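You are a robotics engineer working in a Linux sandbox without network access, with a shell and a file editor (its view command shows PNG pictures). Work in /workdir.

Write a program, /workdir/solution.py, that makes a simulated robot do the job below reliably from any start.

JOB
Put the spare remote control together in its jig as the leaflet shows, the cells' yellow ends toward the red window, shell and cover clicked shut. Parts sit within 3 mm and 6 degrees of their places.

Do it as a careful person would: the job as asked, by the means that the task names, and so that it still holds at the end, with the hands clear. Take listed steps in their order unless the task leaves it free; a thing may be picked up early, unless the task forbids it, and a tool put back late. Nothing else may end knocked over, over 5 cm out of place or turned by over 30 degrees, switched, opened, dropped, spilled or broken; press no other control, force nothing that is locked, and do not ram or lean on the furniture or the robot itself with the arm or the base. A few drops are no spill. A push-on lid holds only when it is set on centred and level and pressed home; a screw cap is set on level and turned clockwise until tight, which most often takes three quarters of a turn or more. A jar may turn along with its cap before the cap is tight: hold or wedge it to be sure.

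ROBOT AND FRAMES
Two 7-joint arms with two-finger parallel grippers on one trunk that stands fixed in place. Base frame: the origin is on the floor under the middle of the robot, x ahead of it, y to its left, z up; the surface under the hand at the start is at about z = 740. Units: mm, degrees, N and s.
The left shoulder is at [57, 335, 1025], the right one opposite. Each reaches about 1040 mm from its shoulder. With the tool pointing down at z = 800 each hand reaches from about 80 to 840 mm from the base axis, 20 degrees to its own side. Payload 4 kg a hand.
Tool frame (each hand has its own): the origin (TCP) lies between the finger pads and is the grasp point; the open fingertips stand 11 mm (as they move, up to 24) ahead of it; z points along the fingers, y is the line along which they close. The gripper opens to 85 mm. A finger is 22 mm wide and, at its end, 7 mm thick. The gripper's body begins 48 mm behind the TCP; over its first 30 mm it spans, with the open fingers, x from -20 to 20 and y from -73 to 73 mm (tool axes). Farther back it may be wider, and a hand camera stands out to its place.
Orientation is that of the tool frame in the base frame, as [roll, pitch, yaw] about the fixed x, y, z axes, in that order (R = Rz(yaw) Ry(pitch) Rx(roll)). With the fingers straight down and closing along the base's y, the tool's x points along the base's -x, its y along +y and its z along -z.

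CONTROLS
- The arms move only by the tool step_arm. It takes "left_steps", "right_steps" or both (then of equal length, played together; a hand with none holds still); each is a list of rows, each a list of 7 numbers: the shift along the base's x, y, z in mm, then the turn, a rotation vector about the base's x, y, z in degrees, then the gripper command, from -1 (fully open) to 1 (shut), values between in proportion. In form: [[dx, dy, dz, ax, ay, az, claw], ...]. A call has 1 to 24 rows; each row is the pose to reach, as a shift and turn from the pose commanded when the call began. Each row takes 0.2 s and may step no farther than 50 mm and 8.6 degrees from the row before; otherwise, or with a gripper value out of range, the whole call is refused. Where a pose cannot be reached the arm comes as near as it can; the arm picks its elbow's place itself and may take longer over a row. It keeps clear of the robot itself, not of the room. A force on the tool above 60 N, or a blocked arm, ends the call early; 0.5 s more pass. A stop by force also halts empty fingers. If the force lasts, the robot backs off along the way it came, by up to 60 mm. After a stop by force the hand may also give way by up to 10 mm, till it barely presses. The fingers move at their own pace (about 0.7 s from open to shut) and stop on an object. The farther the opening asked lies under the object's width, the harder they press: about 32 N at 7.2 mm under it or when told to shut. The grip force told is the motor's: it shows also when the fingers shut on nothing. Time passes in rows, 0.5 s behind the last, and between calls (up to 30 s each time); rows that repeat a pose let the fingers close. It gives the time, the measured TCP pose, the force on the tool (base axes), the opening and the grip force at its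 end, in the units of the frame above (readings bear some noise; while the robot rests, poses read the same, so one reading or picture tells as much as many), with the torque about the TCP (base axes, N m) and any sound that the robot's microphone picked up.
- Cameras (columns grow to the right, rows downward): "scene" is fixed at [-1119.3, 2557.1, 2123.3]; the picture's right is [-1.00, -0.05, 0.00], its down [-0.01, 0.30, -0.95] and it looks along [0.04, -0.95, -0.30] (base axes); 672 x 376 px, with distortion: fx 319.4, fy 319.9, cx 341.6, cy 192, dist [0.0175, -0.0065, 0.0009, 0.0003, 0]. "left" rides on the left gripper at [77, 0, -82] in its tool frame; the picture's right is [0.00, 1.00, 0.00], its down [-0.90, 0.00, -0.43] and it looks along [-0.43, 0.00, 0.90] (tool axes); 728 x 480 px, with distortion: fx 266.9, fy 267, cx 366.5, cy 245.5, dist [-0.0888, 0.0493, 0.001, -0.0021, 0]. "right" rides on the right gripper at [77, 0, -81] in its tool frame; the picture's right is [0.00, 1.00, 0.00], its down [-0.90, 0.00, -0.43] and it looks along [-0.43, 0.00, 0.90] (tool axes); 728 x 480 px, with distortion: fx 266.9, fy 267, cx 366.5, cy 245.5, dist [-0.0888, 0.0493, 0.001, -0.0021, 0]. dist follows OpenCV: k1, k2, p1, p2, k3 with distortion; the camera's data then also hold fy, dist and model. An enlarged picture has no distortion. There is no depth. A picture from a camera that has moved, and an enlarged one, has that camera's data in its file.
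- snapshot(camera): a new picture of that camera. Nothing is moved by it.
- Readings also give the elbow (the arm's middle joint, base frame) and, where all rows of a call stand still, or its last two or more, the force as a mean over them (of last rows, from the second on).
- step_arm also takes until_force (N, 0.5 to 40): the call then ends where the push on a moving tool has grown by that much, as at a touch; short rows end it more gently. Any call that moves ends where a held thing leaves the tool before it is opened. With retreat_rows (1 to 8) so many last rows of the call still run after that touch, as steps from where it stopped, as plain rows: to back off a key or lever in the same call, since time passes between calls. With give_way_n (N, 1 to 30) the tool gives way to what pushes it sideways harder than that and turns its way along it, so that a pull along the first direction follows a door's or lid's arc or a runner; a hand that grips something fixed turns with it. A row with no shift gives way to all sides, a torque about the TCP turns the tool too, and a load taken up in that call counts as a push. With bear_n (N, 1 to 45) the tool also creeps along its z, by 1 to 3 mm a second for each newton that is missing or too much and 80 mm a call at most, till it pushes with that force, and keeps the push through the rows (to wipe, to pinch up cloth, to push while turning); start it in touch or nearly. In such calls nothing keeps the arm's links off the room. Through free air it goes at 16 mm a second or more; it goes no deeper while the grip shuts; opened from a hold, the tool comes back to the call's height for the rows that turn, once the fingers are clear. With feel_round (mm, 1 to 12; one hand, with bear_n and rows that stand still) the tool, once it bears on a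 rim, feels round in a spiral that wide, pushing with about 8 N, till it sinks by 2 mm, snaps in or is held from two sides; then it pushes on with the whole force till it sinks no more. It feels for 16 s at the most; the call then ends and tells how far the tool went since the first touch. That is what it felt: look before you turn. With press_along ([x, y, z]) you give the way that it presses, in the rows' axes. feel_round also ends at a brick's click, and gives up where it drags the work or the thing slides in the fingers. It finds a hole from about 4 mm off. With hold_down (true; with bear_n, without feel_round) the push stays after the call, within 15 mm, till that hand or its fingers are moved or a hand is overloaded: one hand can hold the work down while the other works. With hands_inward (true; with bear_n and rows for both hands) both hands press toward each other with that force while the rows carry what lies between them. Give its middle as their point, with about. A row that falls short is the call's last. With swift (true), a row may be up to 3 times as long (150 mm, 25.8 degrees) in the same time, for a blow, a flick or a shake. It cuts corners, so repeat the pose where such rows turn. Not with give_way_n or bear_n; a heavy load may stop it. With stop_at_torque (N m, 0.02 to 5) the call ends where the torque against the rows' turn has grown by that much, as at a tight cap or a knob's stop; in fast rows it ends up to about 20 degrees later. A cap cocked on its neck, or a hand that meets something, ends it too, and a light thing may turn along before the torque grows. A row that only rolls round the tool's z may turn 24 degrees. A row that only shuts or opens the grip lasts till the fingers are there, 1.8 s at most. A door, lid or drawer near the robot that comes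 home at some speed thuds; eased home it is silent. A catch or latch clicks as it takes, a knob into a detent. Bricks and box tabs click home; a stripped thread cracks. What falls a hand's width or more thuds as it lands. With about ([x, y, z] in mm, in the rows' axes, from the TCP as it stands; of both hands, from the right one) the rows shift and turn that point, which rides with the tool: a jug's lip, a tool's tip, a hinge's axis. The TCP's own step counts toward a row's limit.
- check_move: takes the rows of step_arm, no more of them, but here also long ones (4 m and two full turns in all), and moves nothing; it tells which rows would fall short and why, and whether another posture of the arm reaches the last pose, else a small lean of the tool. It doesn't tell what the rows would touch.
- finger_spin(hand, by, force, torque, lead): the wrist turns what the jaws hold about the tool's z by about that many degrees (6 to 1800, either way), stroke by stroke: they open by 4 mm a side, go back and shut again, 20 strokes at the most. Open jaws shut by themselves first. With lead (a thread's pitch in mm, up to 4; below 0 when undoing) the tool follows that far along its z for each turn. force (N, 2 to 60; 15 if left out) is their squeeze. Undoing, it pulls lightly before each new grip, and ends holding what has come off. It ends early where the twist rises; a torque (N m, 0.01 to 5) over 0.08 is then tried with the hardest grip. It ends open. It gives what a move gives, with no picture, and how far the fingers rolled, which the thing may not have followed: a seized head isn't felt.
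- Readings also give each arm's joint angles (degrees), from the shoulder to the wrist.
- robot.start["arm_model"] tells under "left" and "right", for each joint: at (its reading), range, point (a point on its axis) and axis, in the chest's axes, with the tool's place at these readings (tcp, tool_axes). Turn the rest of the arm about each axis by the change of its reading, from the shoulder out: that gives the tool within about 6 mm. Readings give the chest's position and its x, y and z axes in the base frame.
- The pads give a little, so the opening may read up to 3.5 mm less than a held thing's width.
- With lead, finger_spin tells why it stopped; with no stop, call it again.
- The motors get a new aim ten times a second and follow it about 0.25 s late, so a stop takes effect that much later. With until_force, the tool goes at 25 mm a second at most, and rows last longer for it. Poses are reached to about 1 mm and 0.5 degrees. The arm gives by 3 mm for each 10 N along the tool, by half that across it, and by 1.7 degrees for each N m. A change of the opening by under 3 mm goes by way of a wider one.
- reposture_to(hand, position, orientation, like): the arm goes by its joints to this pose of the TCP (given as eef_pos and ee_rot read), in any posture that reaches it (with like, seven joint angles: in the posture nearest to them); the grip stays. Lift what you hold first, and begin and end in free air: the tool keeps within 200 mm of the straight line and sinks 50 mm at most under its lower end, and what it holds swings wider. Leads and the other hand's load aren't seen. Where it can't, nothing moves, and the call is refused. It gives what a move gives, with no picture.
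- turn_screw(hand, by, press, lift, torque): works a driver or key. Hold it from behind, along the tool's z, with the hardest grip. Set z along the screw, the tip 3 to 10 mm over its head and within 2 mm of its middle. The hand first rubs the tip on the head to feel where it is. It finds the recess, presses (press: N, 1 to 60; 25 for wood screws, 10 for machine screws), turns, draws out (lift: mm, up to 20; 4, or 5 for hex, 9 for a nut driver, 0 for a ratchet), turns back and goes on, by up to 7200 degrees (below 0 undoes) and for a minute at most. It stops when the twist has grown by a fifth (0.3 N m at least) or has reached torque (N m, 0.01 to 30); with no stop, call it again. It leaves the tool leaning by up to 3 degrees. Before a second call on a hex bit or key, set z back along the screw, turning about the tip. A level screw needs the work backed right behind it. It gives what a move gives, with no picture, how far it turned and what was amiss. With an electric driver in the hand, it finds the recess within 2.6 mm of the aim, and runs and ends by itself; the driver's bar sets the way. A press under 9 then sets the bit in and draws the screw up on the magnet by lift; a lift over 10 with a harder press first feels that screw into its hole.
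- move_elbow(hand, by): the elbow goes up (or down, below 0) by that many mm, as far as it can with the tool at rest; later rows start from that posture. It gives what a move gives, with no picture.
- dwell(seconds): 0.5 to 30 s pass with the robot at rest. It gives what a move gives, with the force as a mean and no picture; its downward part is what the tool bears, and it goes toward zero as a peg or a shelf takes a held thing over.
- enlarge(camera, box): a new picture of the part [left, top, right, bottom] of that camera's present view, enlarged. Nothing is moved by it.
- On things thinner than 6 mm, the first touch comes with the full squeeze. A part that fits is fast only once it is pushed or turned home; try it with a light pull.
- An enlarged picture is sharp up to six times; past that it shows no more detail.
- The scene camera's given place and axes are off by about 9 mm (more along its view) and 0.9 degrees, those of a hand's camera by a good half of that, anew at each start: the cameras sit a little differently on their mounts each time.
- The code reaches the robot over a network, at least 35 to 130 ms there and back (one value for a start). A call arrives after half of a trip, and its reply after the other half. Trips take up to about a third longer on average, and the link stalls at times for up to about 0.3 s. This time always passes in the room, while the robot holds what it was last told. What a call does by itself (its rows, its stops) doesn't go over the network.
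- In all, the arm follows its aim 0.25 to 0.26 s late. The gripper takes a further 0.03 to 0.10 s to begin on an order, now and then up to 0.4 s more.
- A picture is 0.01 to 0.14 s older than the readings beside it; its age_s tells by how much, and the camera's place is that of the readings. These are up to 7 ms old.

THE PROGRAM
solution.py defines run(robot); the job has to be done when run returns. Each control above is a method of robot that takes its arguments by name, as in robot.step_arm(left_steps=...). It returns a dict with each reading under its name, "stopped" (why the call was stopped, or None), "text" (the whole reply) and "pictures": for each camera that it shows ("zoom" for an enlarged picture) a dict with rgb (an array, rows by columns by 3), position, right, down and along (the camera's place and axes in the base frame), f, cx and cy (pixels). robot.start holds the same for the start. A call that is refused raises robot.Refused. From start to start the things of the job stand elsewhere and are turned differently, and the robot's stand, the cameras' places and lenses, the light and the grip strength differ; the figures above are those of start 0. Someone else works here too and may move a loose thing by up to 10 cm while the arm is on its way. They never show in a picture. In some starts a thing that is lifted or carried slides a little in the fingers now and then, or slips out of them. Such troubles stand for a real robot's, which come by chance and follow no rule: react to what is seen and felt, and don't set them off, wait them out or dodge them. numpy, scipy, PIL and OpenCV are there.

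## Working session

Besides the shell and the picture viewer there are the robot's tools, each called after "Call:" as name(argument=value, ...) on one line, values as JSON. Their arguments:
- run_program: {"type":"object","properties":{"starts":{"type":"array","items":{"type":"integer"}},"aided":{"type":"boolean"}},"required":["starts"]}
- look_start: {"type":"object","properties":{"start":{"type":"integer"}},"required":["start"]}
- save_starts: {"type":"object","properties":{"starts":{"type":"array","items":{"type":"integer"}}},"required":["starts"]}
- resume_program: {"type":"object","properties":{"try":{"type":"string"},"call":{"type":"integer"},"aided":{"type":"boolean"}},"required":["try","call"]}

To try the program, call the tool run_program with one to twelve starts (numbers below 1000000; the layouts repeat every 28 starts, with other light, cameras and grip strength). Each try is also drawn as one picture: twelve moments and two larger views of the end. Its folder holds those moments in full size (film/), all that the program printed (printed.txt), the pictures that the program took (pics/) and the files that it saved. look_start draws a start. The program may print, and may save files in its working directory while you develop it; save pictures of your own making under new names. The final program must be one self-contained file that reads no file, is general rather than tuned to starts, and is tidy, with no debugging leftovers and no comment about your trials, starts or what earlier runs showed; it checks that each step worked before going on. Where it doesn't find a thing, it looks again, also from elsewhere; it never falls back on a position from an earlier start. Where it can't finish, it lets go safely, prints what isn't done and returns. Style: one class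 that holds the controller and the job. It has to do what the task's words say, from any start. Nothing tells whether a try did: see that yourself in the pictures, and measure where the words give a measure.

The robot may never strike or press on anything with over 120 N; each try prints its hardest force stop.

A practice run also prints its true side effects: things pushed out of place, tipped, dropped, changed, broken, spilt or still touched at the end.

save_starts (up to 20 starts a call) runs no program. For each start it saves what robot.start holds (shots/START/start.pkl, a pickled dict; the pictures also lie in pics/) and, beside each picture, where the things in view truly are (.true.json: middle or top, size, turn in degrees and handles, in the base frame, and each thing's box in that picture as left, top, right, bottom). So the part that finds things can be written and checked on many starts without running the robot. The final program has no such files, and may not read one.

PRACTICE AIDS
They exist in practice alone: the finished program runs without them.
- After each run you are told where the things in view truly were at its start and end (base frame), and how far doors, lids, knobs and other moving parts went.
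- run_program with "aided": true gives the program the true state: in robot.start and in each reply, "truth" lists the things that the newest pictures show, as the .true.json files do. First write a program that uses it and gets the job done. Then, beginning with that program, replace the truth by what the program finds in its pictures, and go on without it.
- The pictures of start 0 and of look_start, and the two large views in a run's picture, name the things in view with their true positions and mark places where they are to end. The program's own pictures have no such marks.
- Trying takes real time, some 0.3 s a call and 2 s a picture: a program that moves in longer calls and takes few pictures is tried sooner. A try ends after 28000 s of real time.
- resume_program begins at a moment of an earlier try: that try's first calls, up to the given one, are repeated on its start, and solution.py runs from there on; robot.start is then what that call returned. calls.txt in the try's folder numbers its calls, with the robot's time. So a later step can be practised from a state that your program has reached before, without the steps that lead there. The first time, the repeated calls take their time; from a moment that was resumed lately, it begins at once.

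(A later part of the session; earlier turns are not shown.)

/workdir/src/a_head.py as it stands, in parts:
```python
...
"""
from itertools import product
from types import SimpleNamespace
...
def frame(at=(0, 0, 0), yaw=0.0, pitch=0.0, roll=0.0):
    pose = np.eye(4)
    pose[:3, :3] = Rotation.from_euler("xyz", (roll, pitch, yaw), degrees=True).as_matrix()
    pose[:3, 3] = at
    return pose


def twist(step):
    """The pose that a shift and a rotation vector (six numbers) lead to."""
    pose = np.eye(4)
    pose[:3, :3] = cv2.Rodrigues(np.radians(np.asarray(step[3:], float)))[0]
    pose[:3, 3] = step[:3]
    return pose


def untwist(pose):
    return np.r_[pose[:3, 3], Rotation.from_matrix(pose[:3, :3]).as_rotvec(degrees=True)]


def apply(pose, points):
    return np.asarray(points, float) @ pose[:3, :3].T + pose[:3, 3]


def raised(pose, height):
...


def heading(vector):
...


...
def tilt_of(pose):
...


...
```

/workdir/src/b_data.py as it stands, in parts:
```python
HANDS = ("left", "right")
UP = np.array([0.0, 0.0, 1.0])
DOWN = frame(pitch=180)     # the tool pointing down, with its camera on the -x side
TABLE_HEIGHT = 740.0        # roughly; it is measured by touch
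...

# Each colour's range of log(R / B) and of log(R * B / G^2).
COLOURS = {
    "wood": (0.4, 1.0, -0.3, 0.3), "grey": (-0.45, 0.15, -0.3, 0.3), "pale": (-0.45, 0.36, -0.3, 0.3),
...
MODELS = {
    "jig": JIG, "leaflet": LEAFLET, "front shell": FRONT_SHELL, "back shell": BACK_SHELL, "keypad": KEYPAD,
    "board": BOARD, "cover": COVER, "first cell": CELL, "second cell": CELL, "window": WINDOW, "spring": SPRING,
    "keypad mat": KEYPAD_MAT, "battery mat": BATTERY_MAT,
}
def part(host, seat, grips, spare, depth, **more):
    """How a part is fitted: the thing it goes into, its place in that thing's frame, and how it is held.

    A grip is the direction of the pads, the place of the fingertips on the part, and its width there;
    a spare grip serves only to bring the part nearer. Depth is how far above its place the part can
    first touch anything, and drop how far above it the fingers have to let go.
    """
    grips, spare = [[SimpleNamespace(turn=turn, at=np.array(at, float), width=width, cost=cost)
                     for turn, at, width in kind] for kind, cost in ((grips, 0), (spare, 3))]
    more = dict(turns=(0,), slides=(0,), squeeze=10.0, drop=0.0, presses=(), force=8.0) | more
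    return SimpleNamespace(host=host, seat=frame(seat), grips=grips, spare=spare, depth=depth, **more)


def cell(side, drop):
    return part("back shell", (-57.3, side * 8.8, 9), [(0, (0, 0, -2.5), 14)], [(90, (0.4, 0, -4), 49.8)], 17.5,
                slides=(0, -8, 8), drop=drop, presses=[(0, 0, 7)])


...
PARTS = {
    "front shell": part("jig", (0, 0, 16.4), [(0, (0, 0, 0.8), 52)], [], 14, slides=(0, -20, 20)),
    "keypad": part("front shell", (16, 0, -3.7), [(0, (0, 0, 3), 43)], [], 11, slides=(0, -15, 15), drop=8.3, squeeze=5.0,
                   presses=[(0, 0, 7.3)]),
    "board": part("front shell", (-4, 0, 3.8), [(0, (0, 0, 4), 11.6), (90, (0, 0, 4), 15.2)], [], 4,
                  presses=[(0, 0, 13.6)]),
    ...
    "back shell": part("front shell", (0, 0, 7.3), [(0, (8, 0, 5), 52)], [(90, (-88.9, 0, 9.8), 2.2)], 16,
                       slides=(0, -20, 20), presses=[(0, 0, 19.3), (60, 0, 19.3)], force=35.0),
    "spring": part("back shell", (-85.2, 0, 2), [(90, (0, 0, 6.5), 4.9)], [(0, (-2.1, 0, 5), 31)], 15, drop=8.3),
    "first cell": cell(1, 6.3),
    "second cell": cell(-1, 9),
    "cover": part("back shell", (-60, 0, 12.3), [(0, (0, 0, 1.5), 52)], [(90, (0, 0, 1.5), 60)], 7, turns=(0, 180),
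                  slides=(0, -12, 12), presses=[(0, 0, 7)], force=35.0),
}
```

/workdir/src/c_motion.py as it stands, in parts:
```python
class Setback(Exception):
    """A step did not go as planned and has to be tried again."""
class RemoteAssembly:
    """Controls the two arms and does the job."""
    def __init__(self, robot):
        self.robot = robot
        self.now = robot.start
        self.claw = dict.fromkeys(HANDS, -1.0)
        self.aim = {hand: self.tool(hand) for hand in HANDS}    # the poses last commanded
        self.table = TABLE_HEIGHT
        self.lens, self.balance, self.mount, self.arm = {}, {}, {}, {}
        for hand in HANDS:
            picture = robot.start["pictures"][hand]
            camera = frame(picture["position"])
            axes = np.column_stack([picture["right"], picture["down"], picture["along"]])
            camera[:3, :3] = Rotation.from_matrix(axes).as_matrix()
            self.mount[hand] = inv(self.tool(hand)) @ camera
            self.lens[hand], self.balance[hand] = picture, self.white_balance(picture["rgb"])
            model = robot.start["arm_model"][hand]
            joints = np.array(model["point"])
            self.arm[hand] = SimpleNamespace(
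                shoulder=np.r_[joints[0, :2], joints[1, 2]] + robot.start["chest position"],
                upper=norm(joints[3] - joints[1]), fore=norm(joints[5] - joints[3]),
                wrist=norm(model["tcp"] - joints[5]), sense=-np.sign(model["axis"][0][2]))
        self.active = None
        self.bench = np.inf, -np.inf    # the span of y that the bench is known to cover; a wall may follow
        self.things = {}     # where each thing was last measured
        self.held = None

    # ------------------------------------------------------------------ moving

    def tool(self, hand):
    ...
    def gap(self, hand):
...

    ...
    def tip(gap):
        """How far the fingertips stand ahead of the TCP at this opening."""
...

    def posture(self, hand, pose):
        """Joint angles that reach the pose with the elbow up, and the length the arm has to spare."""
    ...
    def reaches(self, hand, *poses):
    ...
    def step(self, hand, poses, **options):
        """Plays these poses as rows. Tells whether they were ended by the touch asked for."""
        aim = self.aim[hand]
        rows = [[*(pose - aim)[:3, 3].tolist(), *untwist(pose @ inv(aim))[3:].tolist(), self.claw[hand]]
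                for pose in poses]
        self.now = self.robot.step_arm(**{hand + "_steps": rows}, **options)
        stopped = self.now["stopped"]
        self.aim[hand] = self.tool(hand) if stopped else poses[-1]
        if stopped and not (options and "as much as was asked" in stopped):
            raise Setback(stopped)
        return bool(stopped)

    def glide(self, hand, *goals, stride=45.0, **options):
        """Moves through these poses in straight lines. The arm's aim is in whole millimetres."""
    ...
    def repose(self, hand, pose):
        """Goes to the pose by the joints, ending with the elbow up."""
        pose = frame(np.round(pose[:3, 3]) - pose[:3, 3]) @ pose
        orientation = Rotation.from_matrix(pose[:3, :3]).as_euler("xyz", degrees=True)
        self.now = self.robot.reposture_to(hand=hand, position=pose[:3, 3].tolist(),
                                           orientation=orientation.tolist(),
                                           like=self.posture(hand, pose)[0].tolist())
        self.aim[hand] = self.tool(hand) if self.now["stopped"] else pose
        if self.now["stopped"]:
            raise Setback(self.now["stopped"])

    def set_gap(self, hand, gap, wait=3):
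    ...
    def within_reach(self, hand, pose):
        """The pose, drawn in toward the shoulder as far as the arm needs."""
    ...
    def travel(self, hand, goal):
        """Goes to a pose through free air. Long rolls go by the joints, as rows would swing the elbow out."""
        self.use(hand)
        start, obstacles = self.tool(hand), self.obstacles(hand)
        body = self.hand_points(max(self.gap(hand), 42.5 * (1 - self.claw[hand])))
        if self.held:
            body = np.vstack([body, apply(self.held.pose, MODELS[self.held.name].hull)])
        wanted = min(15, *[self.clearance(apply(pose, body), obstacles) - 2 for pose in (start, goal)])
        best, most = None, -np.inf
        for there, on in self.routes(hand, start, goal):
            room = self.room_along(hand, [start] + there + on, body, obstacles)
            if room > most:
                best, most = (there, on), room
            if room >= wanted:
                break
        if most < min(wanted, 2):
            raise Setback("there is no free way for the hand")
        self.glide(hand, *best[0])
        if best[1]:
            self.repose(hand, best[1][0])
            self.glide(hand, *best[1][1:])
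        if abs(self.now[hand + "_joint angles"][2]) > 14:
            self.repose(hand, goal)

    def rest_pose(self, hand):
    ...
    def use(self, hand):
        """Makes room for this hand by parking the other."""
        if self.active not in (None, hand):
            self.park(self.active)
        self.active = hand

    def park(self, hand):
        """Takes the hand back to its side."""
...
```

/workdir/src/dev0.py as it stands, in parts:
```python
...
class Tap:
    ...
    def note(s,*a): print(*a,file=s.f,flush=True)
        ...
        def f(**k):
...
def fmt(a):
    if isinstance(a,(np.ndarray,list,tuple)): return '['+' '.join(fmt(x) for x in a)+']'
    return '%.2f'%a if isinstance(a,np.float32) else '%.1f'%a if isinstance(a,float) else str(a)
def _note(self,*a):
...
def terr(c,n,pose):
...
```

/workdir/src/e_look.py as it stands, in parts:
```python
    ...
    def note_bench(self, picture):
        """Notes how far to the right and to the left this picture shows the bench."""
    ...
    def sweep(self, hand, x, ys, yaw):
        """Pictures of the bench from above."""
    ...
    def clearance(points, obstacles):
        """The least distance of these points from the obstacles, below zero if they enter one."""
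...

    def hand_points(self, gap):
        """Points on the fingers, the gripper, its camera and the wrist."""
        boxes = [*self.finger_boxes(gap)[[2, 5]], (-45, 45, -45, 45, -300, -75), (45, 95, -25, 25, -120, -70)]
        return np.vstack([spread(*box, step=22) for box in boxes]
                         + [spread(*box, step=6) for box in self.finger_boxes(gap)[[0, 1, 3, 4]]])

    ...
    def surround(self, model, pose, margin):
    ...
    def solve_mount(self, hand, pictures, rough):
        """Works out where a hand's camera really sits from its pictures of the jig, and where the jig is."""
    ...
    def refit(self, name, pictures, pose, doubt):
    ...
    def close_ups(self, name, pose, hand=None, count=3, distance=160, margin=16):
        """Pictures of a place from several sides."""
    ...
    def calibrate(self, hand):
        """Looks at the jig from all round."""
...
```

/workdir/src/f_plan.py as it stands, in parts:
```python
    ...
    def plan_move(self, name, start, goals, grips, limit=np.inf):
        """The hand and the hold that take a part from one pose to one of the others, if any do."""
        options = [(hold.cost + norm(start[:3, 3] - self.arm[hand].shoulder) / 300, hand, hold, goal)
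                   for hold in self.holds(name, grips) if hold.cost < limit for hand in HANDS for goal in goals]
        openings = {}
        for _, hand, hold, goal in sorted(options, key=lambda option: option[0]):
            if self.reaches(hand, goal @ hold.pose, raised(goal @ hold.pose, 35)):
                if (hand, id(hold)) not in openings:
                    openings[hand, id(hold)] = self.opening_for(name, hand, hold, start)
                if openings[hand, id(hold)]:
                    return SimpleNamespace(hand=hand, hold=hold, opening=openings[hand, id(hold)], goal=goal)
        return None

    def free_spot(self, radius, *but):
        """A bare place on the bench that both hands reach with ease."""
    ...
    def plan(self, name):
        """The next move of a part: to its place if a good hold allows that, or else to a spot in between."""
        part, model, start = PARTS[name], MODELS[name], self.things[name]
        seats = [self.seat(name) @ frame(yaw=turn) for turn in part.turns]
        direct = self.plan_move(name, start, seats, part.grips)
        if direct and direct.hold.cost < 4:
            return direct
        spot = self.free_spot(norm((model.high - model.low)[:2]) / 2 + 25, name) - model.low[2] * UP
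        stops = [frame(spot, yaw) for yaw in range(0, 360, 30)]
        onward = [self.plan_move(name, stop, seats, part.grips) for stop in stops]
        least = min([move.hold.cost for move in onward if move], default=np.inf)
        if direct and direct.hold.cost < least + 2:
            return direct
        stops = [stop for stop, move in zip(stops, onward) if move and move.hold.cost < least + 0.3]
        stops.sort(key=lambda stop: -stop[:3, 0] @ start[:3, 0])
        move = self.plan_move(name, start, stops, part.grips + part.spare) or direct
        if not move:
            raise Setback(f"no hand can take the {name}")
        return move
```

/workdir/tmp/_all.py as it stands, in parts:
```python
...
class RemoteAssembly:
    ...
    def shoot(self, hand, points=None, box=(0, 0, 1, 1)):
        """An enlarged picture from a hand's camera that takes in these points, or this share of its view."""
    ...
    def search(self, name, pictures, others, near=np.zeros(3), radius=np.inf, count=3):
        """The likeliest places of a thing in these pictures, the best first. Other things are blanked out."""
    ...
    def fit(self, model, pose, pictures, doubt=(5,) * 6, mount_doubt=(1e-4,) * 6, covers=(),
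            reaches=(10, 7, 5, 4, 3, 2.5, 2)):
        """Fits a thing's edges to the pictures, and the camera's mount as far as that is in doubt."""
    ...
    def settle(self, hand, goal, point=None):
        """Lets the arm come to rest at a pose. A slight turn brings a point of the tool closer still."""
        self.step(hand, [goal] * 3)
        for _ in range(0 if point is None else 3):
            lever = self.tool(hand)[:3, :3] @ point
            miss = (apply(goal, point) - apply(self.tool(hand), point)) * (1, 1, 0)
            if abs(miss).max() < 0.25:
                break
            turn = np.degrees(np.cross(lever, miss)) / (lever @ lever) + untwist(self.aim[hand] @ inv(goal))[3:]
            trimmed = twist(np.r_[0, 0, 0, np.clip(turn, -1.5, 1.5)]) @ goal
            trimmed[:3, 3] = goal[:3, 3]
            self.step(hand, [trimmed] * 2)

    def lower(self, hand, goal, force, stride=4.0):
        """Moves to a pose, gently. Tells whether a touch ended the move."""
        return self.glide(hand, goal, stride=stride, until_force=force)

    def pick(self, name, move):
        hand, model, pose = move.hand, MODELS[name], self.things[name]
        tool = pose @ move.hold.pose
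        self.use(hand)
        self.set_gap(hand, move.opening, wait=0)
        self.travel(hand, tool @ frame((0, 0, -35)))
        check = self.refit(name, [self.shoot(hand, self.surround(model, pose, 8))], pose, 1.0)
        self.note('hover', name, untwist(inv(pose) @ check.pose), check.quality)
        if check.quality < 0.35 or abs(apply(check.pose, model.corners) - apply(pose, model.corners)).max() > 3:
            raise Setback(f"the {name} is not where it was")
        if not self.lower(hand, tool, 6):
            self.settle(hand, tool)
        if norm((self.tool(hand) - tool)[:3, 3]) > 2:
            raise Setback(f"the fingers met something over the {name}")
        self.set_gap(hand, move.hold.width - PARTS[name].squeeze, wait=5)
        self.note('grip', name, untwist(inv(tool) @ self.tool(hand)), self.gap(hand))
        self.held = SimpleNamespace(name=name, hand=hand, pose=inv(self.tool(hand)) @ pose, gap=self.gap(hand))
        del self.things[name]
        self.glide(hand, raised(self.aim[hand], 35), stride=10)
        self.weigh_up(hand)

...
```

View /workdir/tmp/a.png

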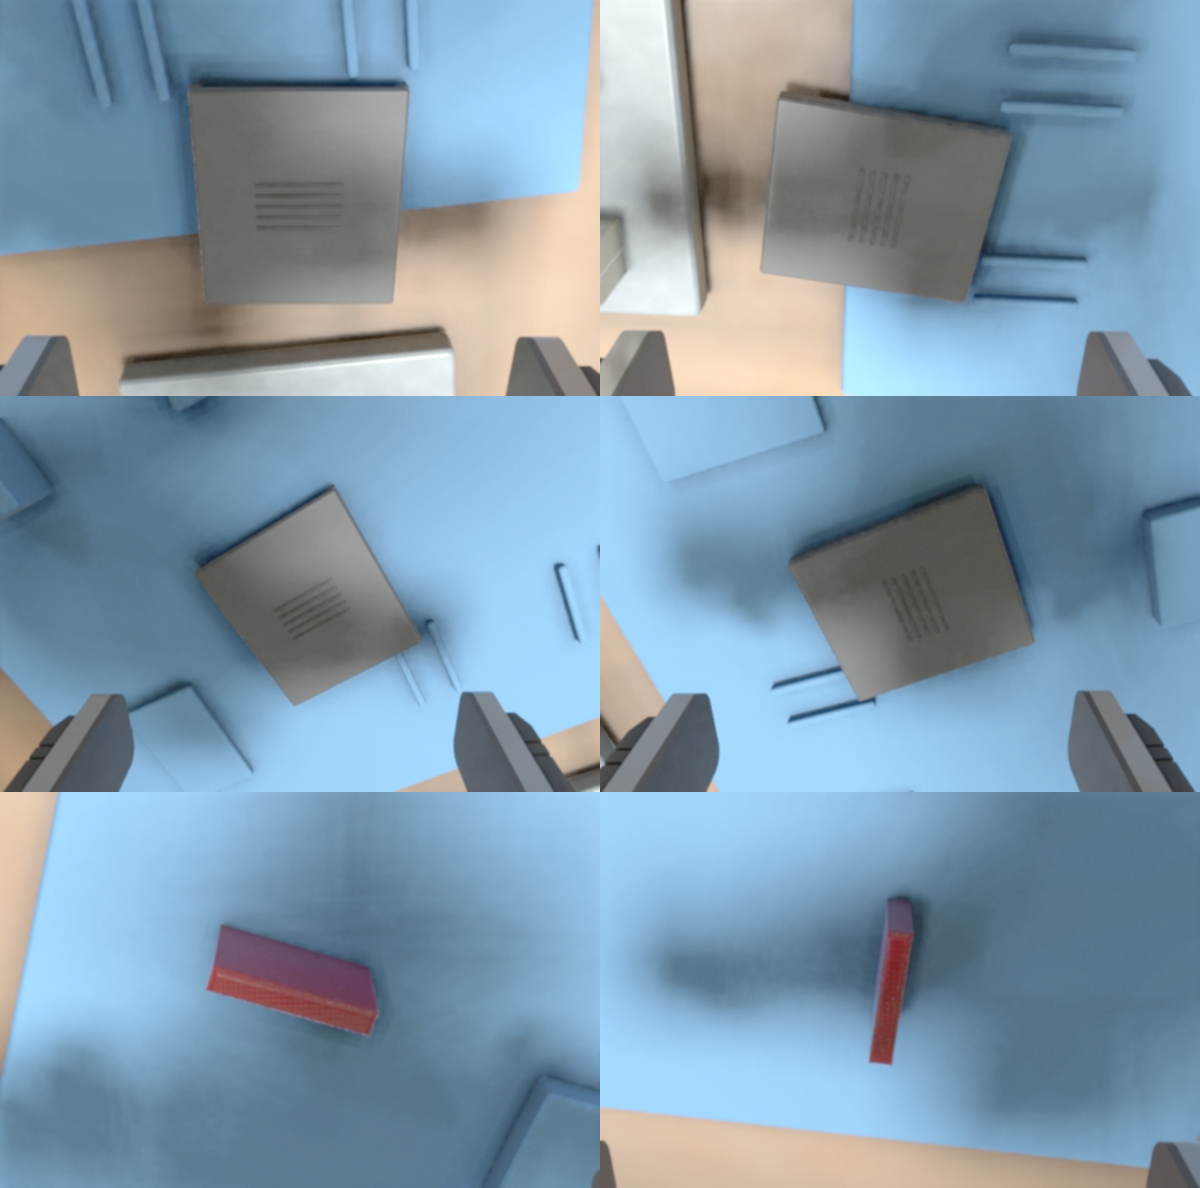

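```bash
cd /workdir; cat > src/g_handle.py <<'E'

    # ------------------------------------------------------------------ handling

    def settle(self, hand, goal, point=None):
        """Lets the arm come to rest at a pose. A slight turn brings a point of the tool closer still."""
        self.step(hand, [goal] * 3)
        for _ in range(0 if point is None else 3):
            lever = self.tool(hand)[:3, :3] @ point
            miss = (apply(goal, point) - apply(self.tool(hand), point)) * (1, 1, 0)
            if abs(miss).max() < 0.25:
                break
            turn = np.degrees(np.cross(lever, miss)) / (lever @ lever) + untwist(self.aim[hand] @ inv(goal))[3:]
            trimmed = twist(np.r_[0, 0, 0, np.clip(turn, -1.5, 1.5)]) @ goal
            trimmed[:3, 3] = goal[:3, 3]
            self.step(hand, [trimmed] * 2)

    def lower(self, hand, goal, force, stride=4.0):
        """Moves to a pose, gently. Tells whether a touch ended the move."""
        return self.glide(hand, goal, stride=stride, until_force=force)

    def lift(self, hand):
        self.glide(hand, self.within_reach(hand, raised(self.aim[hand], 35)), stride=10)

    def pick(self, name, move):
        """Takes a part and lifts it."""
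        hand, hold, model, pose = move.hand, move.hold, MODELS[name], self.things[name]
        tool = pose @ hold.pose
        self.use(hand)
        self.set_gap(hand, move.opening, wait=0)
        self.travel(hand, tool @ frame((0, 0, -35)))
        check = self.refit(name, [self.shoot(hand, self.surround(model, pose, 8))], pose, 1.0)
        self.note('hover', name, untwist(inv(pose) @ check.pose), check.quality)  #dev
        if check.quality < 0.3 or abs(apply(check.pose, model.corners) - apply(pose, model.corners)).max() > 3:
            raise Setback(f"the {name} is not where it was")
        self.lower(hand, tool, 6)
        if norm((self.tool(hand) - tool)[:3, 3]) > 2.5:
            raise Setback(f"the fingers met something over the {name}")
        self.settle(hand, tool)
        self.set_gap(hand, hold.width - PARTS[name].squeeze, wait=6)
        self.note('grip', name, untwist(inv(tool) @ self.tool(hand)), self.gap(hand))  #dev
        if abs(self.gap(hand) - hold.width) > min(2.5, 0.6 * hold.width):
            self.set_gap(hand, move.opening)
            raise Setback(f"the fingers missed the {name}")
        gripped = twist(untwist(inv(self.tool(hand)) @ tool) * (1, 0, 1, 0, 1, 0)) @ inv(hold.pose)
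        self.held = SimpleNamespace(name=name, hand=hand, gripped=gripped, pose=gripped, gap=self.gap(hand))
        del self.things[name]
        self.lift(hand)
        self.weigh_up()

    def weigh_up(self):
        """Measures how the part sits in the fingers: much as it was gripped, unless it is seen to have slid."""
        held, model = self.held, MODELS[self.held.name]
        tool, closing = self.tool(held.hand), abs(held.gripped[1, :3])
        picture = self.shoot(held.hand, self.surround(model, tool @ held.pose, 12))
        self.keep('held_' + held.name, [picture], tool @ held.gripped)  #dev
        fast = self.fit(model, tool @ held.gripped, [picture], np.r_[(1 - 0.5 * closing) * (1, 1, 0.15), 0.5 + 2 * closing])
        slid = max((self.fit(model, raised(tool @ held.pose, -sunk), [picture],
                             np.r_[3 - 2.5 * closing, 1 + 4 * closing], reaches=(20, 14, 10, 7, 5, 4, 3, 2.5, 2))
                    for sunk in (0, 3, 6)), key=lambda find: find.quality)
        self.note('held', held.name, untwist(inv(tool @ held.gripped) @ fast.pose), fast.quality, untwist(inv(tool @ held.gripped) @ slid.pose), slid.quality, self.gap(held.hand))  #dev
        held.pose = inv(tool) @ (slid if slid.quality > fast.quality + 0.15 else fast).pose

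    def insert(self, goal):
        """Lowers the held part into its place, feeling for the way in if it meets a rim."""
        held, hand, part, model = self.held, self.held.hand, PARTS[self.held.name], MODELS[self.held.name]
        seat = self.seat(held.name)

        def tool_at(*offset):
            return seat @ frame(offset) @ inv(seat) @ goal @ inv(held.pose)

        def height():
            return (self.tool(hand) @ held.pose - goal)[2, 3]

        for nudges in NUDGES:
            self.travel(hand, tool_at(0, 0, part.depth + 12))
            self.weigh_up()
            foot = apply(held.pose, model.low * UP) if norm(model.high - model.low) < 130 else None
            for x, y in nudges:
                self.glide(hand, tool_at(x + part.shove, y, part.depth + 2), stride=5)
                self.settle(hand, tool_at(x + part.shove, y, part.depth + 2), foot)
                touched = self.lower(hand, raised(self.aim[hand], (part.drop or -2) - part.depth - 2), 4, stride=1.5)
                self.note('down', held.name, (x, y), untwist(inv(seat) @ self.tool(hand) @ held.pose @ inv(goal) @ seat), touched)  #dev
                if height() < part.drop + 2.3:
                    if part.shove:
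                        self.lower(hand, tool_at(-1, y, max(part.drop, height() + 0.3)), 3, stride=0.5)
                    elif part.drop:
                        self.settle(hand, tool_at(x, y, max(part.drop, height() + 0.3)), foot)
                    return self.let_go(goal)
            self.glide(hand, raised(self.aim[hand], part.depth + 2 - height()), stride=5)
        raise Setback(f"the {held.name} does not go into its place")

    def put_down(self, goal):
        """Sets the held part on the bench."""
        self.travel(self.held.hand, raised(goal, 15) @ inv(self.held.pose))
        self.weigh_up()
        self.glide(self.held.hand, raised(goal, 10) @ inv(self.held.pose), stride=5)
        self.lower(self.held.hand, raised(self.aim[self.held.hand], -13), 3, stride=1.5)
        self.let_go(goal)

    def let_go(self, pose):
        held, self.held = self.held, None
        self.things[held.name] = pose
        self.set_gap(held.hand, held.gap + 6, wait=4)
        self.lift(held.hand)

    def touch(self, spot, forces):
        """Presses on a spot with shut fingers, harder each time. Gives how far above it they first bore."""
        options = []
        for hand, turn, lean in product(HANDS, (0, 180), range(-20, 21, 5)):
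            pose = spot @ frame(yaw=turn) @ DOWN @ frame(pitch=lean) @ frame((0, 0, -self.tip(0)))
            if self.reaches(hand, pose, raised(pose, 25)):
                roll = self.posture(hand, pose)[0][6] - self.now[hand + "_joint angles"][6]
                options.append((abs(lean) / 5 + (hand != self.active) + abs(roll) / 200, hand, pose))
        if not options:
            raise Setback("no hand reaches the place to press")
        _, hand, pose = min(options, key=lambda option: option[0])
        self.use(hand)
        self.set_gap(hand, 0, wait=0)
        self.travel(hand, raised(pose, 25))
        self.lower(hand, raised(pose, -7), forces[0], stride=2)
        tips = apply(self.tool(hand), [(-11, 0, self.tip(0)), (11, 0, self.tip(0))])
        height = tips[:, 2].min() - spot[2, 3]
        for force in forces[1:] if abs(height) < 2.5 else ():
            self.lower(hand, raised(pose, -3 - force / 2), force, stride=2)
        self.glide(hand, raised(pose, 25), stride=10)
        return height
E
cat > src/h_job.py <<'E'

    # ------------------------------------------------------------------ the job

    def scan(self, yaw):
        """Pictures of the whole bench."""
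        return (self.sweep("left", 650, (560, 350, 140), yaw)
                + self.sweep("right", 650, (-460, -280, -100, 60), yaw))

    def find_fixtures(self):
        """Finds the jig and the leaflet behind it. Gives the pictures that were taken."""
        pictures = []
        for yaw in (-90, 90):
            pictures += self.scan(yaw)
            jigs = self.search("jig", pictures, {})
            if jigs and jigs[0].colours > 0.4:
                self.things["jig"] = jigs[0].pose
                for find in self.search("leaflet", pictures, self.things, jigs[0].pose[:3, 3], 300)[:1]:
                    self.things["leaflet"] = find.pose
                    return pictures
        raise Setback("the jig and its leaflet are not to be seen")

    def find_the_rest(self, pictures):
        """Notes roughly where the parts and the mats lie."""
        self.things = {name: self.things[name] for name in ("jig", "leaflet")}
        for name in list(MODELS)[2:]:
            shell = self.things.get("front shell") if name == "keypad mat" else None
            finds = self.search(name, pictures, self.things, *(() if shell is None else (shell[:3, 3], 100)))
            if finds:
                turned = shell is not None and apply(inv(finds[0].pose), shell[:3, 3])[1] > 0
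                self.things[name] = finds[0].pose @ frame(yaw=180 * turned)
                self.note('found', name, finds[0].colours, finds[0].quality, self.terr(name, self.things[name]))  #dev

    def survey(self):
        """Finds everything, calibrates the cameras on the jig, and checks the bench's height by touch."""
        self.note_bench(self.shoot("right"))
        for hand in ("right", "left"):
            self.repose(hand, self.rest_pose(hand))
        overview = self.find_fixtures()
        self.keep('survey', overview)  #dev
        jig_pictures = {hand: self.calibrate(hand) for hand in ("right", "left")}
        for _ in range(2):
            for hand, pictures in jig_pictures.items():
                self.keep('jig_' + hand, pictures)  #dev
                self.things["jig"] = self.solve_mount(hand, pictures, self.things["jig"]).pose
                self.note('cal', hand, self.terr('jig', self.things['jig']))  #dev
            self.find_the_rest(overview)
            error = self.touch(frame(self.free_spot(30), -90), [3]) if self.table == TABLE_HEIGHT else 0
            self.note('table', error)  #dev
            if abs(error) < 1.2:
                break
            self.table += error
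            self.things = {name: raised(pose, error) for name, pose in self.things.items()}

    def leads(self, name):
        """Places at which a part may lie: where it was last, then what ever wider views suggest."""
        last = self.things.pop(name, None)
        if last is not None:
            yield last
            pictures = self.close_ups(name, last, distance=280, margin=130)
            self.keep('round_' + name, pictures, last)  #dev
            middle = apply(last, MODELS[name].middle)
            yield from (find.pose for find in self.search(name, pictures, self.things, middle, 170))
        for yaw in (90, -90):
            pictures = self.scan(yaw)
            self.keep('scan_' + name, pictures)  #dev
            yield from (find.pose for find in self.search(name, pictures, self.things, count=8)[:4])

    def locate(self, name):
        """Measures closely how a loose part lies."""
        model = MODELS[name]
        for pose in self.leads(name):
            for _ in range(2):
                pictures, middle = self.close_ups(name, pose), apply(pose, model.middle)
                self.keep('close_' + name, pictures, pose)  #dev
                finds = self.search(name, pictures, self.things, middle, 25)
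                self.note('seen', name, *[(f.colours, f.quality, self.terr(name, f.pose)) for f in finds[:1]])  #dev
                if not finds or finds[0].colours < 0.5 or finds[0].quality < 0.45:
                    break
                pose = finds[0].pose
                if norm(apply(pose, model.middle) - middle) < 14:
                    self.things[name] = pose
                    return
        raise Setback(f"the {name} is not to be seen")

    def looks_seated(self, name):
        """Looks at a part that should be in its place, and notes where exactly it is."""
        seat, model = self.seat(name), MODELS[name]
        pictures = self.close_ups(name, seat, count=2)
        self.keep('set_' + name, pictures, seat)  #dev
        find = self.refit(name, pictures, seat, 2)
        miss = untwist(inv(seat) @ find.pose)
        self.note('set', name, miss, find.quality, 'truth', self.terr(name, seat))  #dev
        if find.quality < 0.45 or norm(miss[:2]) > 2.6 or abs(miss[2]) > 2.6 or norm(miss[3 + model.round:]) > 5:
            return False
        self.things[name] = find.pose
        return True

    def feels_seated(self, name, forces):
        """Presses on a part, and tells whether it is down at its proper height."""
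        for point in PARTS[name].presses:
            height = self.touch(self.seat(name) @ frame(point, PARTS[name].grips[0].turn), forces)
            self.note('press', name, forces, height, self.clicks)  #dev
            if not -2.2 < height < 1.0:
                return False
        return True

    def press_home(self, name):
        """Presses a part into its place, and with it any other whose click has been heard to come undone."""
        if not self.feels_seated(name, [8]):
            return False
        clicking = [other for other in self.fitted + [name] if PARTS[other].clicks]
        for other in clicking[::-1] if PARTS[name].clicks and name != "cover" else clicking[-1:] * PARTS[name].clicks:
            if self.clicks < len(clicking):
                self.feels_seated(other, [3, PARTS[other].force])
        return True

    def recover(self):
        """After a setback: sets down whatever is still held, and draws the hand up."""
        hand = self.active
        self.step(hand, [self.aim[hand]] * 2)
        if self.tool(hand)[2, 3] < self.table + 80:
            self.lift(hand)
        if self.held:
            model, pose = MODELS[self.held.name], self.tool(hand) @ self.held.pose
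            spot = self.free_spot(norm((model.high - model.low)[:2]) / 2 + 25)
            self.put_down(frame(spot - model.low[2] * UP, heading(pose[:3, 0])))

    def fit_part(self, name):
        """Brings a part to its place and makes sure that it sits there."""
        upset = False
        for _ in range(8):
            try:
                if upset:
                    self.recover()
                upset = False
                self.locate(name)
                move = self.plan(name)
                self.note('plan', name, move.hand, 180 - tilt_of(move.hold.pose), move.hold.width, move.opening, move.final)  #dev
                self.pick(name, move)
                if not move.final:
                    self.put_down(move.goal)
                    continue
                self.insert(move.goal)
                if self.looks_seated(name) and self.press_home(name):
                    if not PARTS[name].presses or self.looks_seated(name):
                        return self.fitted.append(name)
                raise Setback("it does not sit right")
            except (Setback, self.robot.Refused) as trouble:
                print(f"Setback with the {name}: {trouble}")
                self.note('SETBACK', name, trouble)  #dev
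                upset = True
        raise Setback(f"the {name} could not be fitted")

    def withdraw(self):
        """Leaves nothing in the fingers and takes the hand clear."""
        for _ in range(3):
            try:
                self.recover()
                return self.park(self.active)
            except (Setback, self.robot.Refused) as trouble:
                print(f"Setback on the way back: {trouble}")

    def assemble(self):
        try:
            self.survey()
            for name in PARTS:
                self.fit_part(name)
        except (Setback, self.robot.Refused) as trouble:
            print(f"Stopped: {trouble}")
        self.withdraw()
        missing = [name for name in PARTS if name not in self.fitted]
        if missing:
            print("Not fitted:", ", ".join(missing))
        elif self.clicks < sum(part.clicks for part in PARTS.values()):
            print("All parts are in their places, but not every click was heard to hold.")
        else:
            print("The remote control is assembled.")


def run(robot):
    RemoteAssembly(robot).assemble()
E
python3 - <<'E'
import re
p='/workdir/src/b_data.py'; s=open(p).read()
s=s.replace('''    first touch anything, and drop how far above it the fingers have to let go.
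''','''    first touch anything, drop how far above it the fingers have to let go, and shove how far it is
    slid back against a wall before that.
''')
s=s.replace('drop=0.0, presses=(), force=8.0)','drop=0.0, shove=0.0, presses=(), clicks=False, force=15.0)')
s=s.replace('drop=drop, presses=[(0, 0, 7)])','drop=drop, presses=[(0, 0, 7)], clicks=True)')
s=s.replace('(60, 0, 19.3)], force=35.0)','(60, 0, 19.3)], clicks=True, force=35.0)')
s=s.replace('15, drop=8.3),','15, drop=8.3,\n                   shove=1.5),')
s=s.replace('cell(-1, 9)','cell(-1, 10)')
s=s.replace('presses=[(0, 0, 7)], force=35.0)','presses=[(0, 0, 7)], clicks=True, force=35.0)')
s=s.replace('''
# Each colour's range''','''NUDGES = ([(0, 0), (1, 0), (-1, 0)], [(0, 0), (0, 1), (0, -1), (1.8, 0), (-1.8, 0)])    # tried when a part meets a rim

# Each colour's range''')
open(p,'w').write(s)

p='/workdir/src/c_motion.py'; s=open(p).read()
s=s.replace('''        self.held = None
''','''        self.held = None
        self.fitted = []
        self.clicks = 0      # snaps heard, less those heard to come undone
''')
s=s.replace('''        self.now = self.robot.step_arm(**{hand + "_steps": rows}, **options)
        stopped = self.now["stopped"]
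        self.aim[hand] = self.tool(hand) if stopped else poses[-1]
        if stopped and not (options and "as much as was asked" in stopped):
            raise Setback(stopped)
        return bool(stopped)
''','''        return self.heed(hand, poses[-1], self.robot.step_arm(**{hand + "_steps": rows}, **options))

    def heed(self, hand, aim, reply):
        """Takes in the reply to a move. Any stop but a touch that was asked for is a setback."""
        self.now, stopped, held = reply, reply["stopped"], self.held
        self.aim[hand] = self.tool(hand) if stopped else aim
        sounds = " ".join(re.findall(r"heard:(.*)", reply["text"]))
        self.clicks += sounds.count("snap") - sounds.count("pop")
        if held and self.gap(held.hand) < held.gap - min(3, 0.6 * held.gap):
            self.things[held.name], self.held = self.landing(held.name, self.tool(held.hand) @ held.pose), None
            raise Setback("it slipped from the fingers")
        if stopped and "as much as was asked" not in stopped:
            raise Setback(stopped)
        return bool(stopped)
''')
s=s.replace('''        self.now = self.robot.reposture_to(hand=hand, position=pose[:3, 3].tolist(),
                                           orientation=orientation.tolist(),
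                                           like=self.posture(hand, pose)[0].tolist())
        self.aim[hand] = self.tool(hand) if self.now["stopped"] else pose
        if self.now["stopped"]:
            raise Setback(self.now["stopped"])
''','''        self.heed(hand, pose, self.robot.reposture_to(
            hand=hand, position=pose[:3, 3].tolist(), orientation=orientation.tolist(),
            like=self.posture(hand, pose)[0].tolist()))
''')
s=s.replace("        self.active = None\n","        self.active = \"right\"    # the hand at work; the other one is parked\n")
s=s.replace("if self.active not in (None, hand):","if self.active != hand:")
open(p,'w').write(s)

p='/workdir/src/a_head.py'; s=open(p).read()
s=s.replace("from itertools import product","import re\nfrom itertools import product")
open(p,'w').write(s)

p='/workdir/src/e_look.py'; s=open(p).read()
s=s.replace('''    def hand_points(''','''    def landing(self, name, pose):
        """Where a part comes to rest if it falls straight down from this pose."""
        obstacles = self.obstacles(self.active, name)
        while self.clearance(apply(pose, MODELS[name].hull), obstacles) > 0.5:
            pose = raised(pose, -1)
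        return pose

    def hand_points(''')
open(p,'w').write(s)

p='/workdir/src/f_plan.py'; s=open(p).read()
s=s.replace('''opening=openings[hand, id(hold)], goal=goal)''','''opening=openings[hand, id(hold)], goal=goal,
                                           final=norm((goal - self.seat(name))[:3, 3]) < 1)''')
s=s.replace('''        seats = [self.seat(name) @ frame(yaw=turn) for turn in part.turns]
''','''        seats = [self.seat(name) @ frame(yaw=turn) for turn in part.turns]
        seats.sort(key=lambda seat: -seat[:3, 0] @ start[:3, 0])
''')
open(p,'w').write(s)
E
grep -n "def terr" -A6 src/dev0.py | head -3
cat >> src/dev0.py <<'E'
def _terr(c,n,pose):
    e=terr(c,n,pose) if hasattr(c.robot,'T') else None
    return '' if e is None else e
RemoteAssembly.terr=_terr
E
sed -i "s/return '%.2f'%a if isinstance(a,np.float32) else '%.1f'%a if isinstance(a,float) else str(a)/return '%.2f'%a if isinstance(a,np.float32) else '%.1f'%a if isinstance(a,float) else str(a)[:110]/" src/dev0.py
cat > src/dev5.py <<'E'
def run(robot):
    c=RemoteAssembly(Tap(robot))
    try: c.assemble()
    finally: print('t',c.now['time_s'],'clicks',c.clicks)
E
tools/mk.sh src/dev0.py src/dev5.py && echo ok
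```

```text
42:def terr(c,n,pose):
43-    T=c.robot.T; ks=[k for k in T if k==n or ('cell' in k and 'cell' in n)]
44-    if not ks: return None
ok
```

Call:
run_program(starts=[28,30,31,32,33,34], aided=true)

```text
start 28: the program ran to its end; ended at 1027 s after 501 calls; force stops 0; side effects: none; picture: runs/020_start28/film.png
truly, at the start (base frame, mm): front shell middle [626.0, 368.0, 757.0], turned -93.0 degrees; rubber keypad middle [705.0, 348.0, 757.0], turned -93.0 degrees; green circuit board middle [866.0, 402.0, 750.0], turned -49.0 degrees; red window middle [656.0, -210.0, 755.0], turned -89.0 degrees; spring contact middle [680.0, -146.0, 752.0], turned -37.0 degrees; back shell middle [689.0, -333.0, 750.0], turned 5.0 degrees; battery cell middle [522.0, -73.0, 747.0], turned -42.0 degrees; battery cell middle [579.0, 73.0, 747.0], turned -27.0 degrees; battery cover middle [613.0, -146.0, 749.0], turned 120.0 degrees; remote jig middle [680.0, 100.0, 755.0], turned -90.0 degrees; keypad mat middle [706.0, 364.0, 746.0], turned -93.0 degrees; battery mat middle [730.0, -173.0, 753.0], turned -89.0 degrees
truly, at the end (base frame, mm): front shell middle [681.0, 99.0, 760.0], turned -90.0 degrees; rubber keypad middle [681.0, 84.0, 757.0], turned -90.0 degrees; green circuit board middle [681.0, 103.0, 767.0], turned -90.0 degrees; red window middle [681.0, 15.0, 769.0], turned -90.0 degrees; spring contact middle [680.0, 184.0, 772.0], turned -89.0 degrees; back shell middle [681.0, 99.0, 773.0], turned -90.0 degrees; battery cell middle [672.0, 156.0, 773.0], turned -90.0 degrees; battery cell middle [689.0, 156.0, 773.0], turned -90.0 degrees; battery cover middle [681.0, 159.0, 779.0], turned 90.0 degrees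; keypad mat middle [706.0, 364.0, 746.0], turned -93.0 degrees
Setback with the cover: the fingers missed the cover
The remote control is assembled.
t 1027.0 clicks 4

start 30: the program ran to its end; ended at 1560 s after 726 calls; force stops 0; side effects: none; picture: runs/020_start30/film.png
truly, at the start (base frame, mm): front shell middle [584.0, 271.0, 757.0], turned -85.0 degrees; rubber keypad middle [665.0, 262.0, 757.0], turned -85.0 degrees; green circuit board middle [785.0, 315.0, 756.0], turned -179.0 degrees; red window middle [595.0, -315.0, 755.0], turned -90.0 degrees; spring contact middle [546.0, -102.0, 747.0], turned 53.0 degrees; back shell middle [781.0, -488.0, 750.0], turned 1.0 degrees; battery cell middle [563.0, -376.0, 752.0], turned 10.0 degrees; battery cell middle [768.0, -97.0, 747.0], turned -56.0 degrees; battery cover middle [470.0, -264.0, 744.0], turned -1.0 degrees; keypad mat middle [663.0, 278.0, 746.0], turned -85.0 degrees; battery mat middle [670.0, -280.0, 753.0], turned -90.0 degrees; remote jig middle [630.0, 0.0, 755.0], turned -90.0 degrees
truly, at the end (base frame, mm): front shell middle [630.0, 0.0, 760.0], turned -90.0 degrees; rubber keypad middle [630.0, -15.0, 757.0], turned -90.0 degrees; green circuit board middle [631.0, 4.0, 767.0], turned -90.0 degrees; red window middle [630.0, -84.0, 769.0], turned -90.0 degrees; spring contact middle [630.0, 85.0, 772.0], turned -90.0 degrees; back shell middle [630.0, 0.0, 773.0], turned -90.0 degrees; battery cell middle [639.0, 56.0, 773.0], turned -90.0 degrees; battery cell middle [621.0, 58.0, 779.0], turned -89.0 degrees; battery cover middle [470.0, -264.0, 744.0], turned -1.0 degrees; keypad mat middle [663.0, 278.0, 746.0], turned -85.0 degrees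; battery mat middle [670.0, -280.0, 753.0], turned -90.0 degrees
Setback with the back shell: it found no way there; nothing moved
Setback with the second cell: it does not sit right
Setback with the second cell: the second cell is not to be seen
Setback with the second cell: the second cell is not to be seen
Setback with the second cell: the second cell is not to be seen
Setback with the second cell: the second cell is not to be seen
Setback with the second cell: the second cell is not to be seen
Setback with the second cell: the second cell is not to be seen
Setback with the second cell: the second cell is not to be seen
Stopped: the second cell could not be fitted
Not fitted: second cell, cover
t 1560.1 clicks 2

start 31: the program ran to its end; ended at 1008 s after 472 calls; force stops 0; side effects: none; picture: runs/020_start31/film.png
truly, at the start (base frame, mm): front shell middle [614.0, 312.0, 757.0], turned -71.0 degrees; rubber keypad middle [695.0, 323.0, 757.0], turned -71.0 degrees; green circuit board middle [777.0, 456.0, 756.0], turned 57.0 degrees; red window middle [652.0, -267.0, 755.0], turned -90.0 degrees; spring contact middle [539.0, -183.0, 747.0], turned -21.0 degrees; back shell middle [821.0, -302.0, 759.0], turned 140.0 degrees; battery cell middle [573.0, 36.0, 747.0], turned 111.0 degrees; battery cell middle [519.0, 65.0, 747.0], turned 55.0 degrees; battery cover middle [651.0, -339.0, 746.0], turned 13.0 degrees; keypad mat middle [690.0, 337.0, 746.0], turned -71.0 degrees; battery mat middle [727.0, -232.0, 753.0], turned -90.0 degrees; remote jig middle [680.0, 50.0, 755.0], turned -90.0 degrees
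truly, at the end (base frame, mm): front shell middle [680.0, 50.0, 760.0], turned -90.0 degrees; rubber keypad middle [680.0, 34.0, 757.0], turned -90.0 degrees; green circuit board middle [679.0, 54.0, 767.0], turned -90.0 degrees; red window middle [652.0, -267.0, 755.0], turned -90.0 degrees; spring contact middle [539.0, -183.0, 747.0], turned -21.0 degrees; back shell middle [821.0, -302.0, 759.0], turned 140.0 degrees; battery cell middle [573.0, 36.0, 747.0], turned 111.0 degrees; battery cell middle [519.0, 65.0, 747.0], turned 55.0 degrees; battery cover middle [651.0, -339.0, 746.0], turned 13.0 degrees; keypad mat middle [690.0, 337.0, 746.0], turned -71.0 degrees
Setback with the board: it found no way there; nothing moved
Setback with the board: it does not sit right
Setback with the board: the board is not to be seen
Setback with the board: the board is not to be seen
Setback with the board: the board is not to be seen
Setback with the board: the board is not to be seen
Setback with the board: the board is not to be seen
Setback with the board: the board is not to be seen
Stopped: the board could not be fitted
Not fitted: board, window, back shell, spring, first cell, second cell, cover
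t 1008.1 clicks 0

start 32: the program ran to its end; ended at 1104 s after 524 calls; force stops 0; side effects: none; picture: runs/020_start32/film.png
truly, at the start (base frame, mm): front shell middle [671.0, 421.0, 757.0], turned -89.0 degrees; rubber keypad middle [751.0, 406.0, 757.0], turned -89.0 degrees; green circuit board middle [857.0, 473.0, 757.0], turned 99.0 degrees; red window middle [704.0, -154.0, 755.0], turned -86.0 degrees; spring contact middle [566.0, 31.0, 747.0], turned -157.0 degrees; back shell middle [856.0, -108.0, 759.0], turned -86.0 degrees; battery cell middle [654.0, -62.0, 752.0], turned -22.0 degrees; battery cell middle [576.0, -103.0, 747.0], turned 5.0 degrees; battery cover middle [598.0, -278.0, 744.0], turned 77.0 degrees; keypad mat middle [751.0, 422.0, 746.0], turned -89.0 degrees; remote jig middle [730.0, 150.0, 755.0], turned -90.0 degrees
truly, at the end (base frame, mm): front shell middle [730.0, 149.0, 760.0], turned -90.0 degrees; rubber keypad middle [731.0, 134.0, 757.0], turned -90.0 degrees; green circuit board middle [731.0, 154.0, 767.0], turned -90.0 degrees; red window middle [730.0, 65.0, 769.0], turned -90.0 degrees; spring contact middle [731.0, 234.0, 772.0], turned -90.0 degrees; back shell middle [730.0, 149.0, 773.0], turned -90.0 degrees; battery cell middle [722.0, 206.0, 773.0], turned -90.0 degrees; battery cell middle [739.0, 206.0, 773.0], turned -90.0 degrees; battery cover middle [730.0, 209.0, 779.0], turned 90.0 degrees; keypad mat middle [751.0, 422.0, 746.0], turned -89.0 degrees
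Setback with the keypad: stopped in row 4 (left hand): the held thing left the tool; the commanded pose is now the measured one
The remote control is assembled.
t 1103.7 clicks 4

start 33: the program ran to its end; ended at 558 s after 270 calls; force stops 0; side effects: rc back is still touched; picture: runs/020_start33/film.png
truly, at the start (base frame, mm): front shell middle [609.0, 298.0, 757.0], turned -101.0 degrees; rubber keypad middle [685.0, 267.0, 757.0], turned -101.0 degrees; green circuit board middle [758.0, 248.0, 760.0], turned 70.0 degrees; red window middle [645.0, -315.0, 755.0], turned -90.0 degrees; spring contact middle [546.0, -121.0, 747.0], turned -27.0 degrees; back shell middle [891.0, -286.0, 753.0], turned -7.0 degrees; battery cell middle [817.0, 20.0, 747.0], turned 60.0 degrees; battery cell middle [593.0, -226.0, 752.0], turned 4.0 degrees; battery cover middle [499.0, -369.0, 744.0], turned -128.0 degrees; keypad mat middle [688.0, 282.0, 746.0], turned -101.0 degrees; battery mat middle [720.0, -280.0, 753.0], turned -90.0 degrees; remote jig middle [680.0, 0.0, 755.0], turned -90.0 degrees
truly, at the end (base frame, mm): front shell middle [681.0, 0.0, 760.0], turned -90.0 degrees; rubber keypad middle [680.0, -16.0, 757.0], turned -90.0 degrees; green circuit board middle [681.0, 3.0, 767.0], turned -90.0 degrees; red window middle [680.0, -85.0, 769.0], turned -90.0 degrees; spring contact middle [546.0, -121.0, 747.0], turned -27.0 degrees; back shell middle [892.0, -287.0, 813.0], turned -7.0 degrees; battery cell middle [817.0, 20.0, 747.0], turned 60.0 degrees; battery cell middle [592.0, -225.0, 751.0], turned 4.0 degrees; battery cover middle [499.0, -369.0, 744.0], turned -128.0 degrees; battery mat middle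 [720.0, -280.0, 753.0], turned -90.0 degrees; remote leaflet middle [967.0, 41.0, 873.0], turned -91.0 degrees; remote jig middle [680.0, 0.0, 755.0], turned -90.0 degrees; keypad mat middle [688.0, 282.0, 746.0], turned -101.0 degrees
Setback with the front shell: it slipped from the fingers
Setback with the back shell: it found no way there; nothing moved
Setback with the back shell: it found no way there; nothing moved
Setback with the back shell: it found no way there; nothing moved
Setback with the back shell: it found no way there; nothing moved
Setback with the back shell: it found no way there; nothing moved
Setback with the back shell: it found no way there; nothing moved
Setback with the back shell: it found no way there; nothing moved
Setback with the back shell: it found no way there; nothing moved
Stopped: the back shell could not be fitted
Setback on the way back: it found no way there; nothing moved
Setback on the way back: it found no way there; nothing moved
Setback on the way back: it found no way there; nothing moved
Not fitted: back shell, spring, first cell, second cell, cover
t 557.8 clicks 0

start 34: the program ran to its end; ended at 934 s after 449 calls; force stops 0; side effects: none; picture: runs/020_start34/film.png
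truly, at the start (base frame, mm): front shell middle [590.0, 280.0, 757.0], turned -90.0 degrees; rubber keypad middle [670.0, 264.0, 757.0], turned -90.0 degrees; green circuit board middle [817.0, 326.0, 754.0], turned 27.0 degrees; red window middle [595.0, -315.0, 755.0], turned -90.0 degrees; spring contact middle [489.0, -202.0, 747.0], turned 111.0 degrees; back shell middle [714.0, -209.0, 759.0], turned -143.0 degrees; battery cell middle [517.0, -149.0, 747.0], turned 121.0 degrees; battery cell middle [581.0, -516.0, 747.0], turned 53.0 degrees; battery cover middle [507.0, -398.0, 744.0], turned 97.0 degrees; keypad mat middle [670.0, 280.0, 746.0], turned -90.0 degrees; battery mat middle [670.0, -280.0, 753.0], turned -90.0 degrees; remote jig middle [630.0, 0.0, 755.0], turned -90.0 degrees
truly, at the end (base frame, mm): front shell middle [630.0, -1.0, 760.0], turned -90.0 degrees; rubber keypad middle [630.0, -16.0, 757.0], turned -90.0 degrees; green circuit board middle [628.0, 3.0, 769.0], turned -90.0 degrees; red window middle [595.0, -315.0, 755.0], turned -90.0 degrees; spring contact middle [489.0, -202.0, 747.0], turned 111.0 degrees; back shell middle [714.0, -209.0, 759.0], turned -143.0 degrees; battery cell middle [517.0, -149.0, 747.0], turned 121.0 degrees; battery cell middle [581.0, -516.0, 747.0], turned 53.0 degrees; battery cover middle [507.0, -398.0, 744.0], turned 97.0 degrees; keypad mat middle [670.0, 280.0, 746.0], turned -90.0 degrees; battery mat middle [670.0, -280.0, 753.0], turned -90.0 degrees
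Setback with the keypad: it slipped from the fingers
Setback with the board: it found no way there; nothing moved
Setback with the board: it slipped from the fingers
Setback with the board: it slipped from the fingers
Setback with the board: the board does not go into its place
Setback with the board: it slipped from the fingers
Setback with the board: the board is not to be seen
Setback with the board: the board is not to be seen
Setback with the board: the board is not to be seen
Stopped: the board could not be fitted
Not fitted: board, window, back shell, spring, first cell, second cell, cover
t 933.7 clicks 0
```

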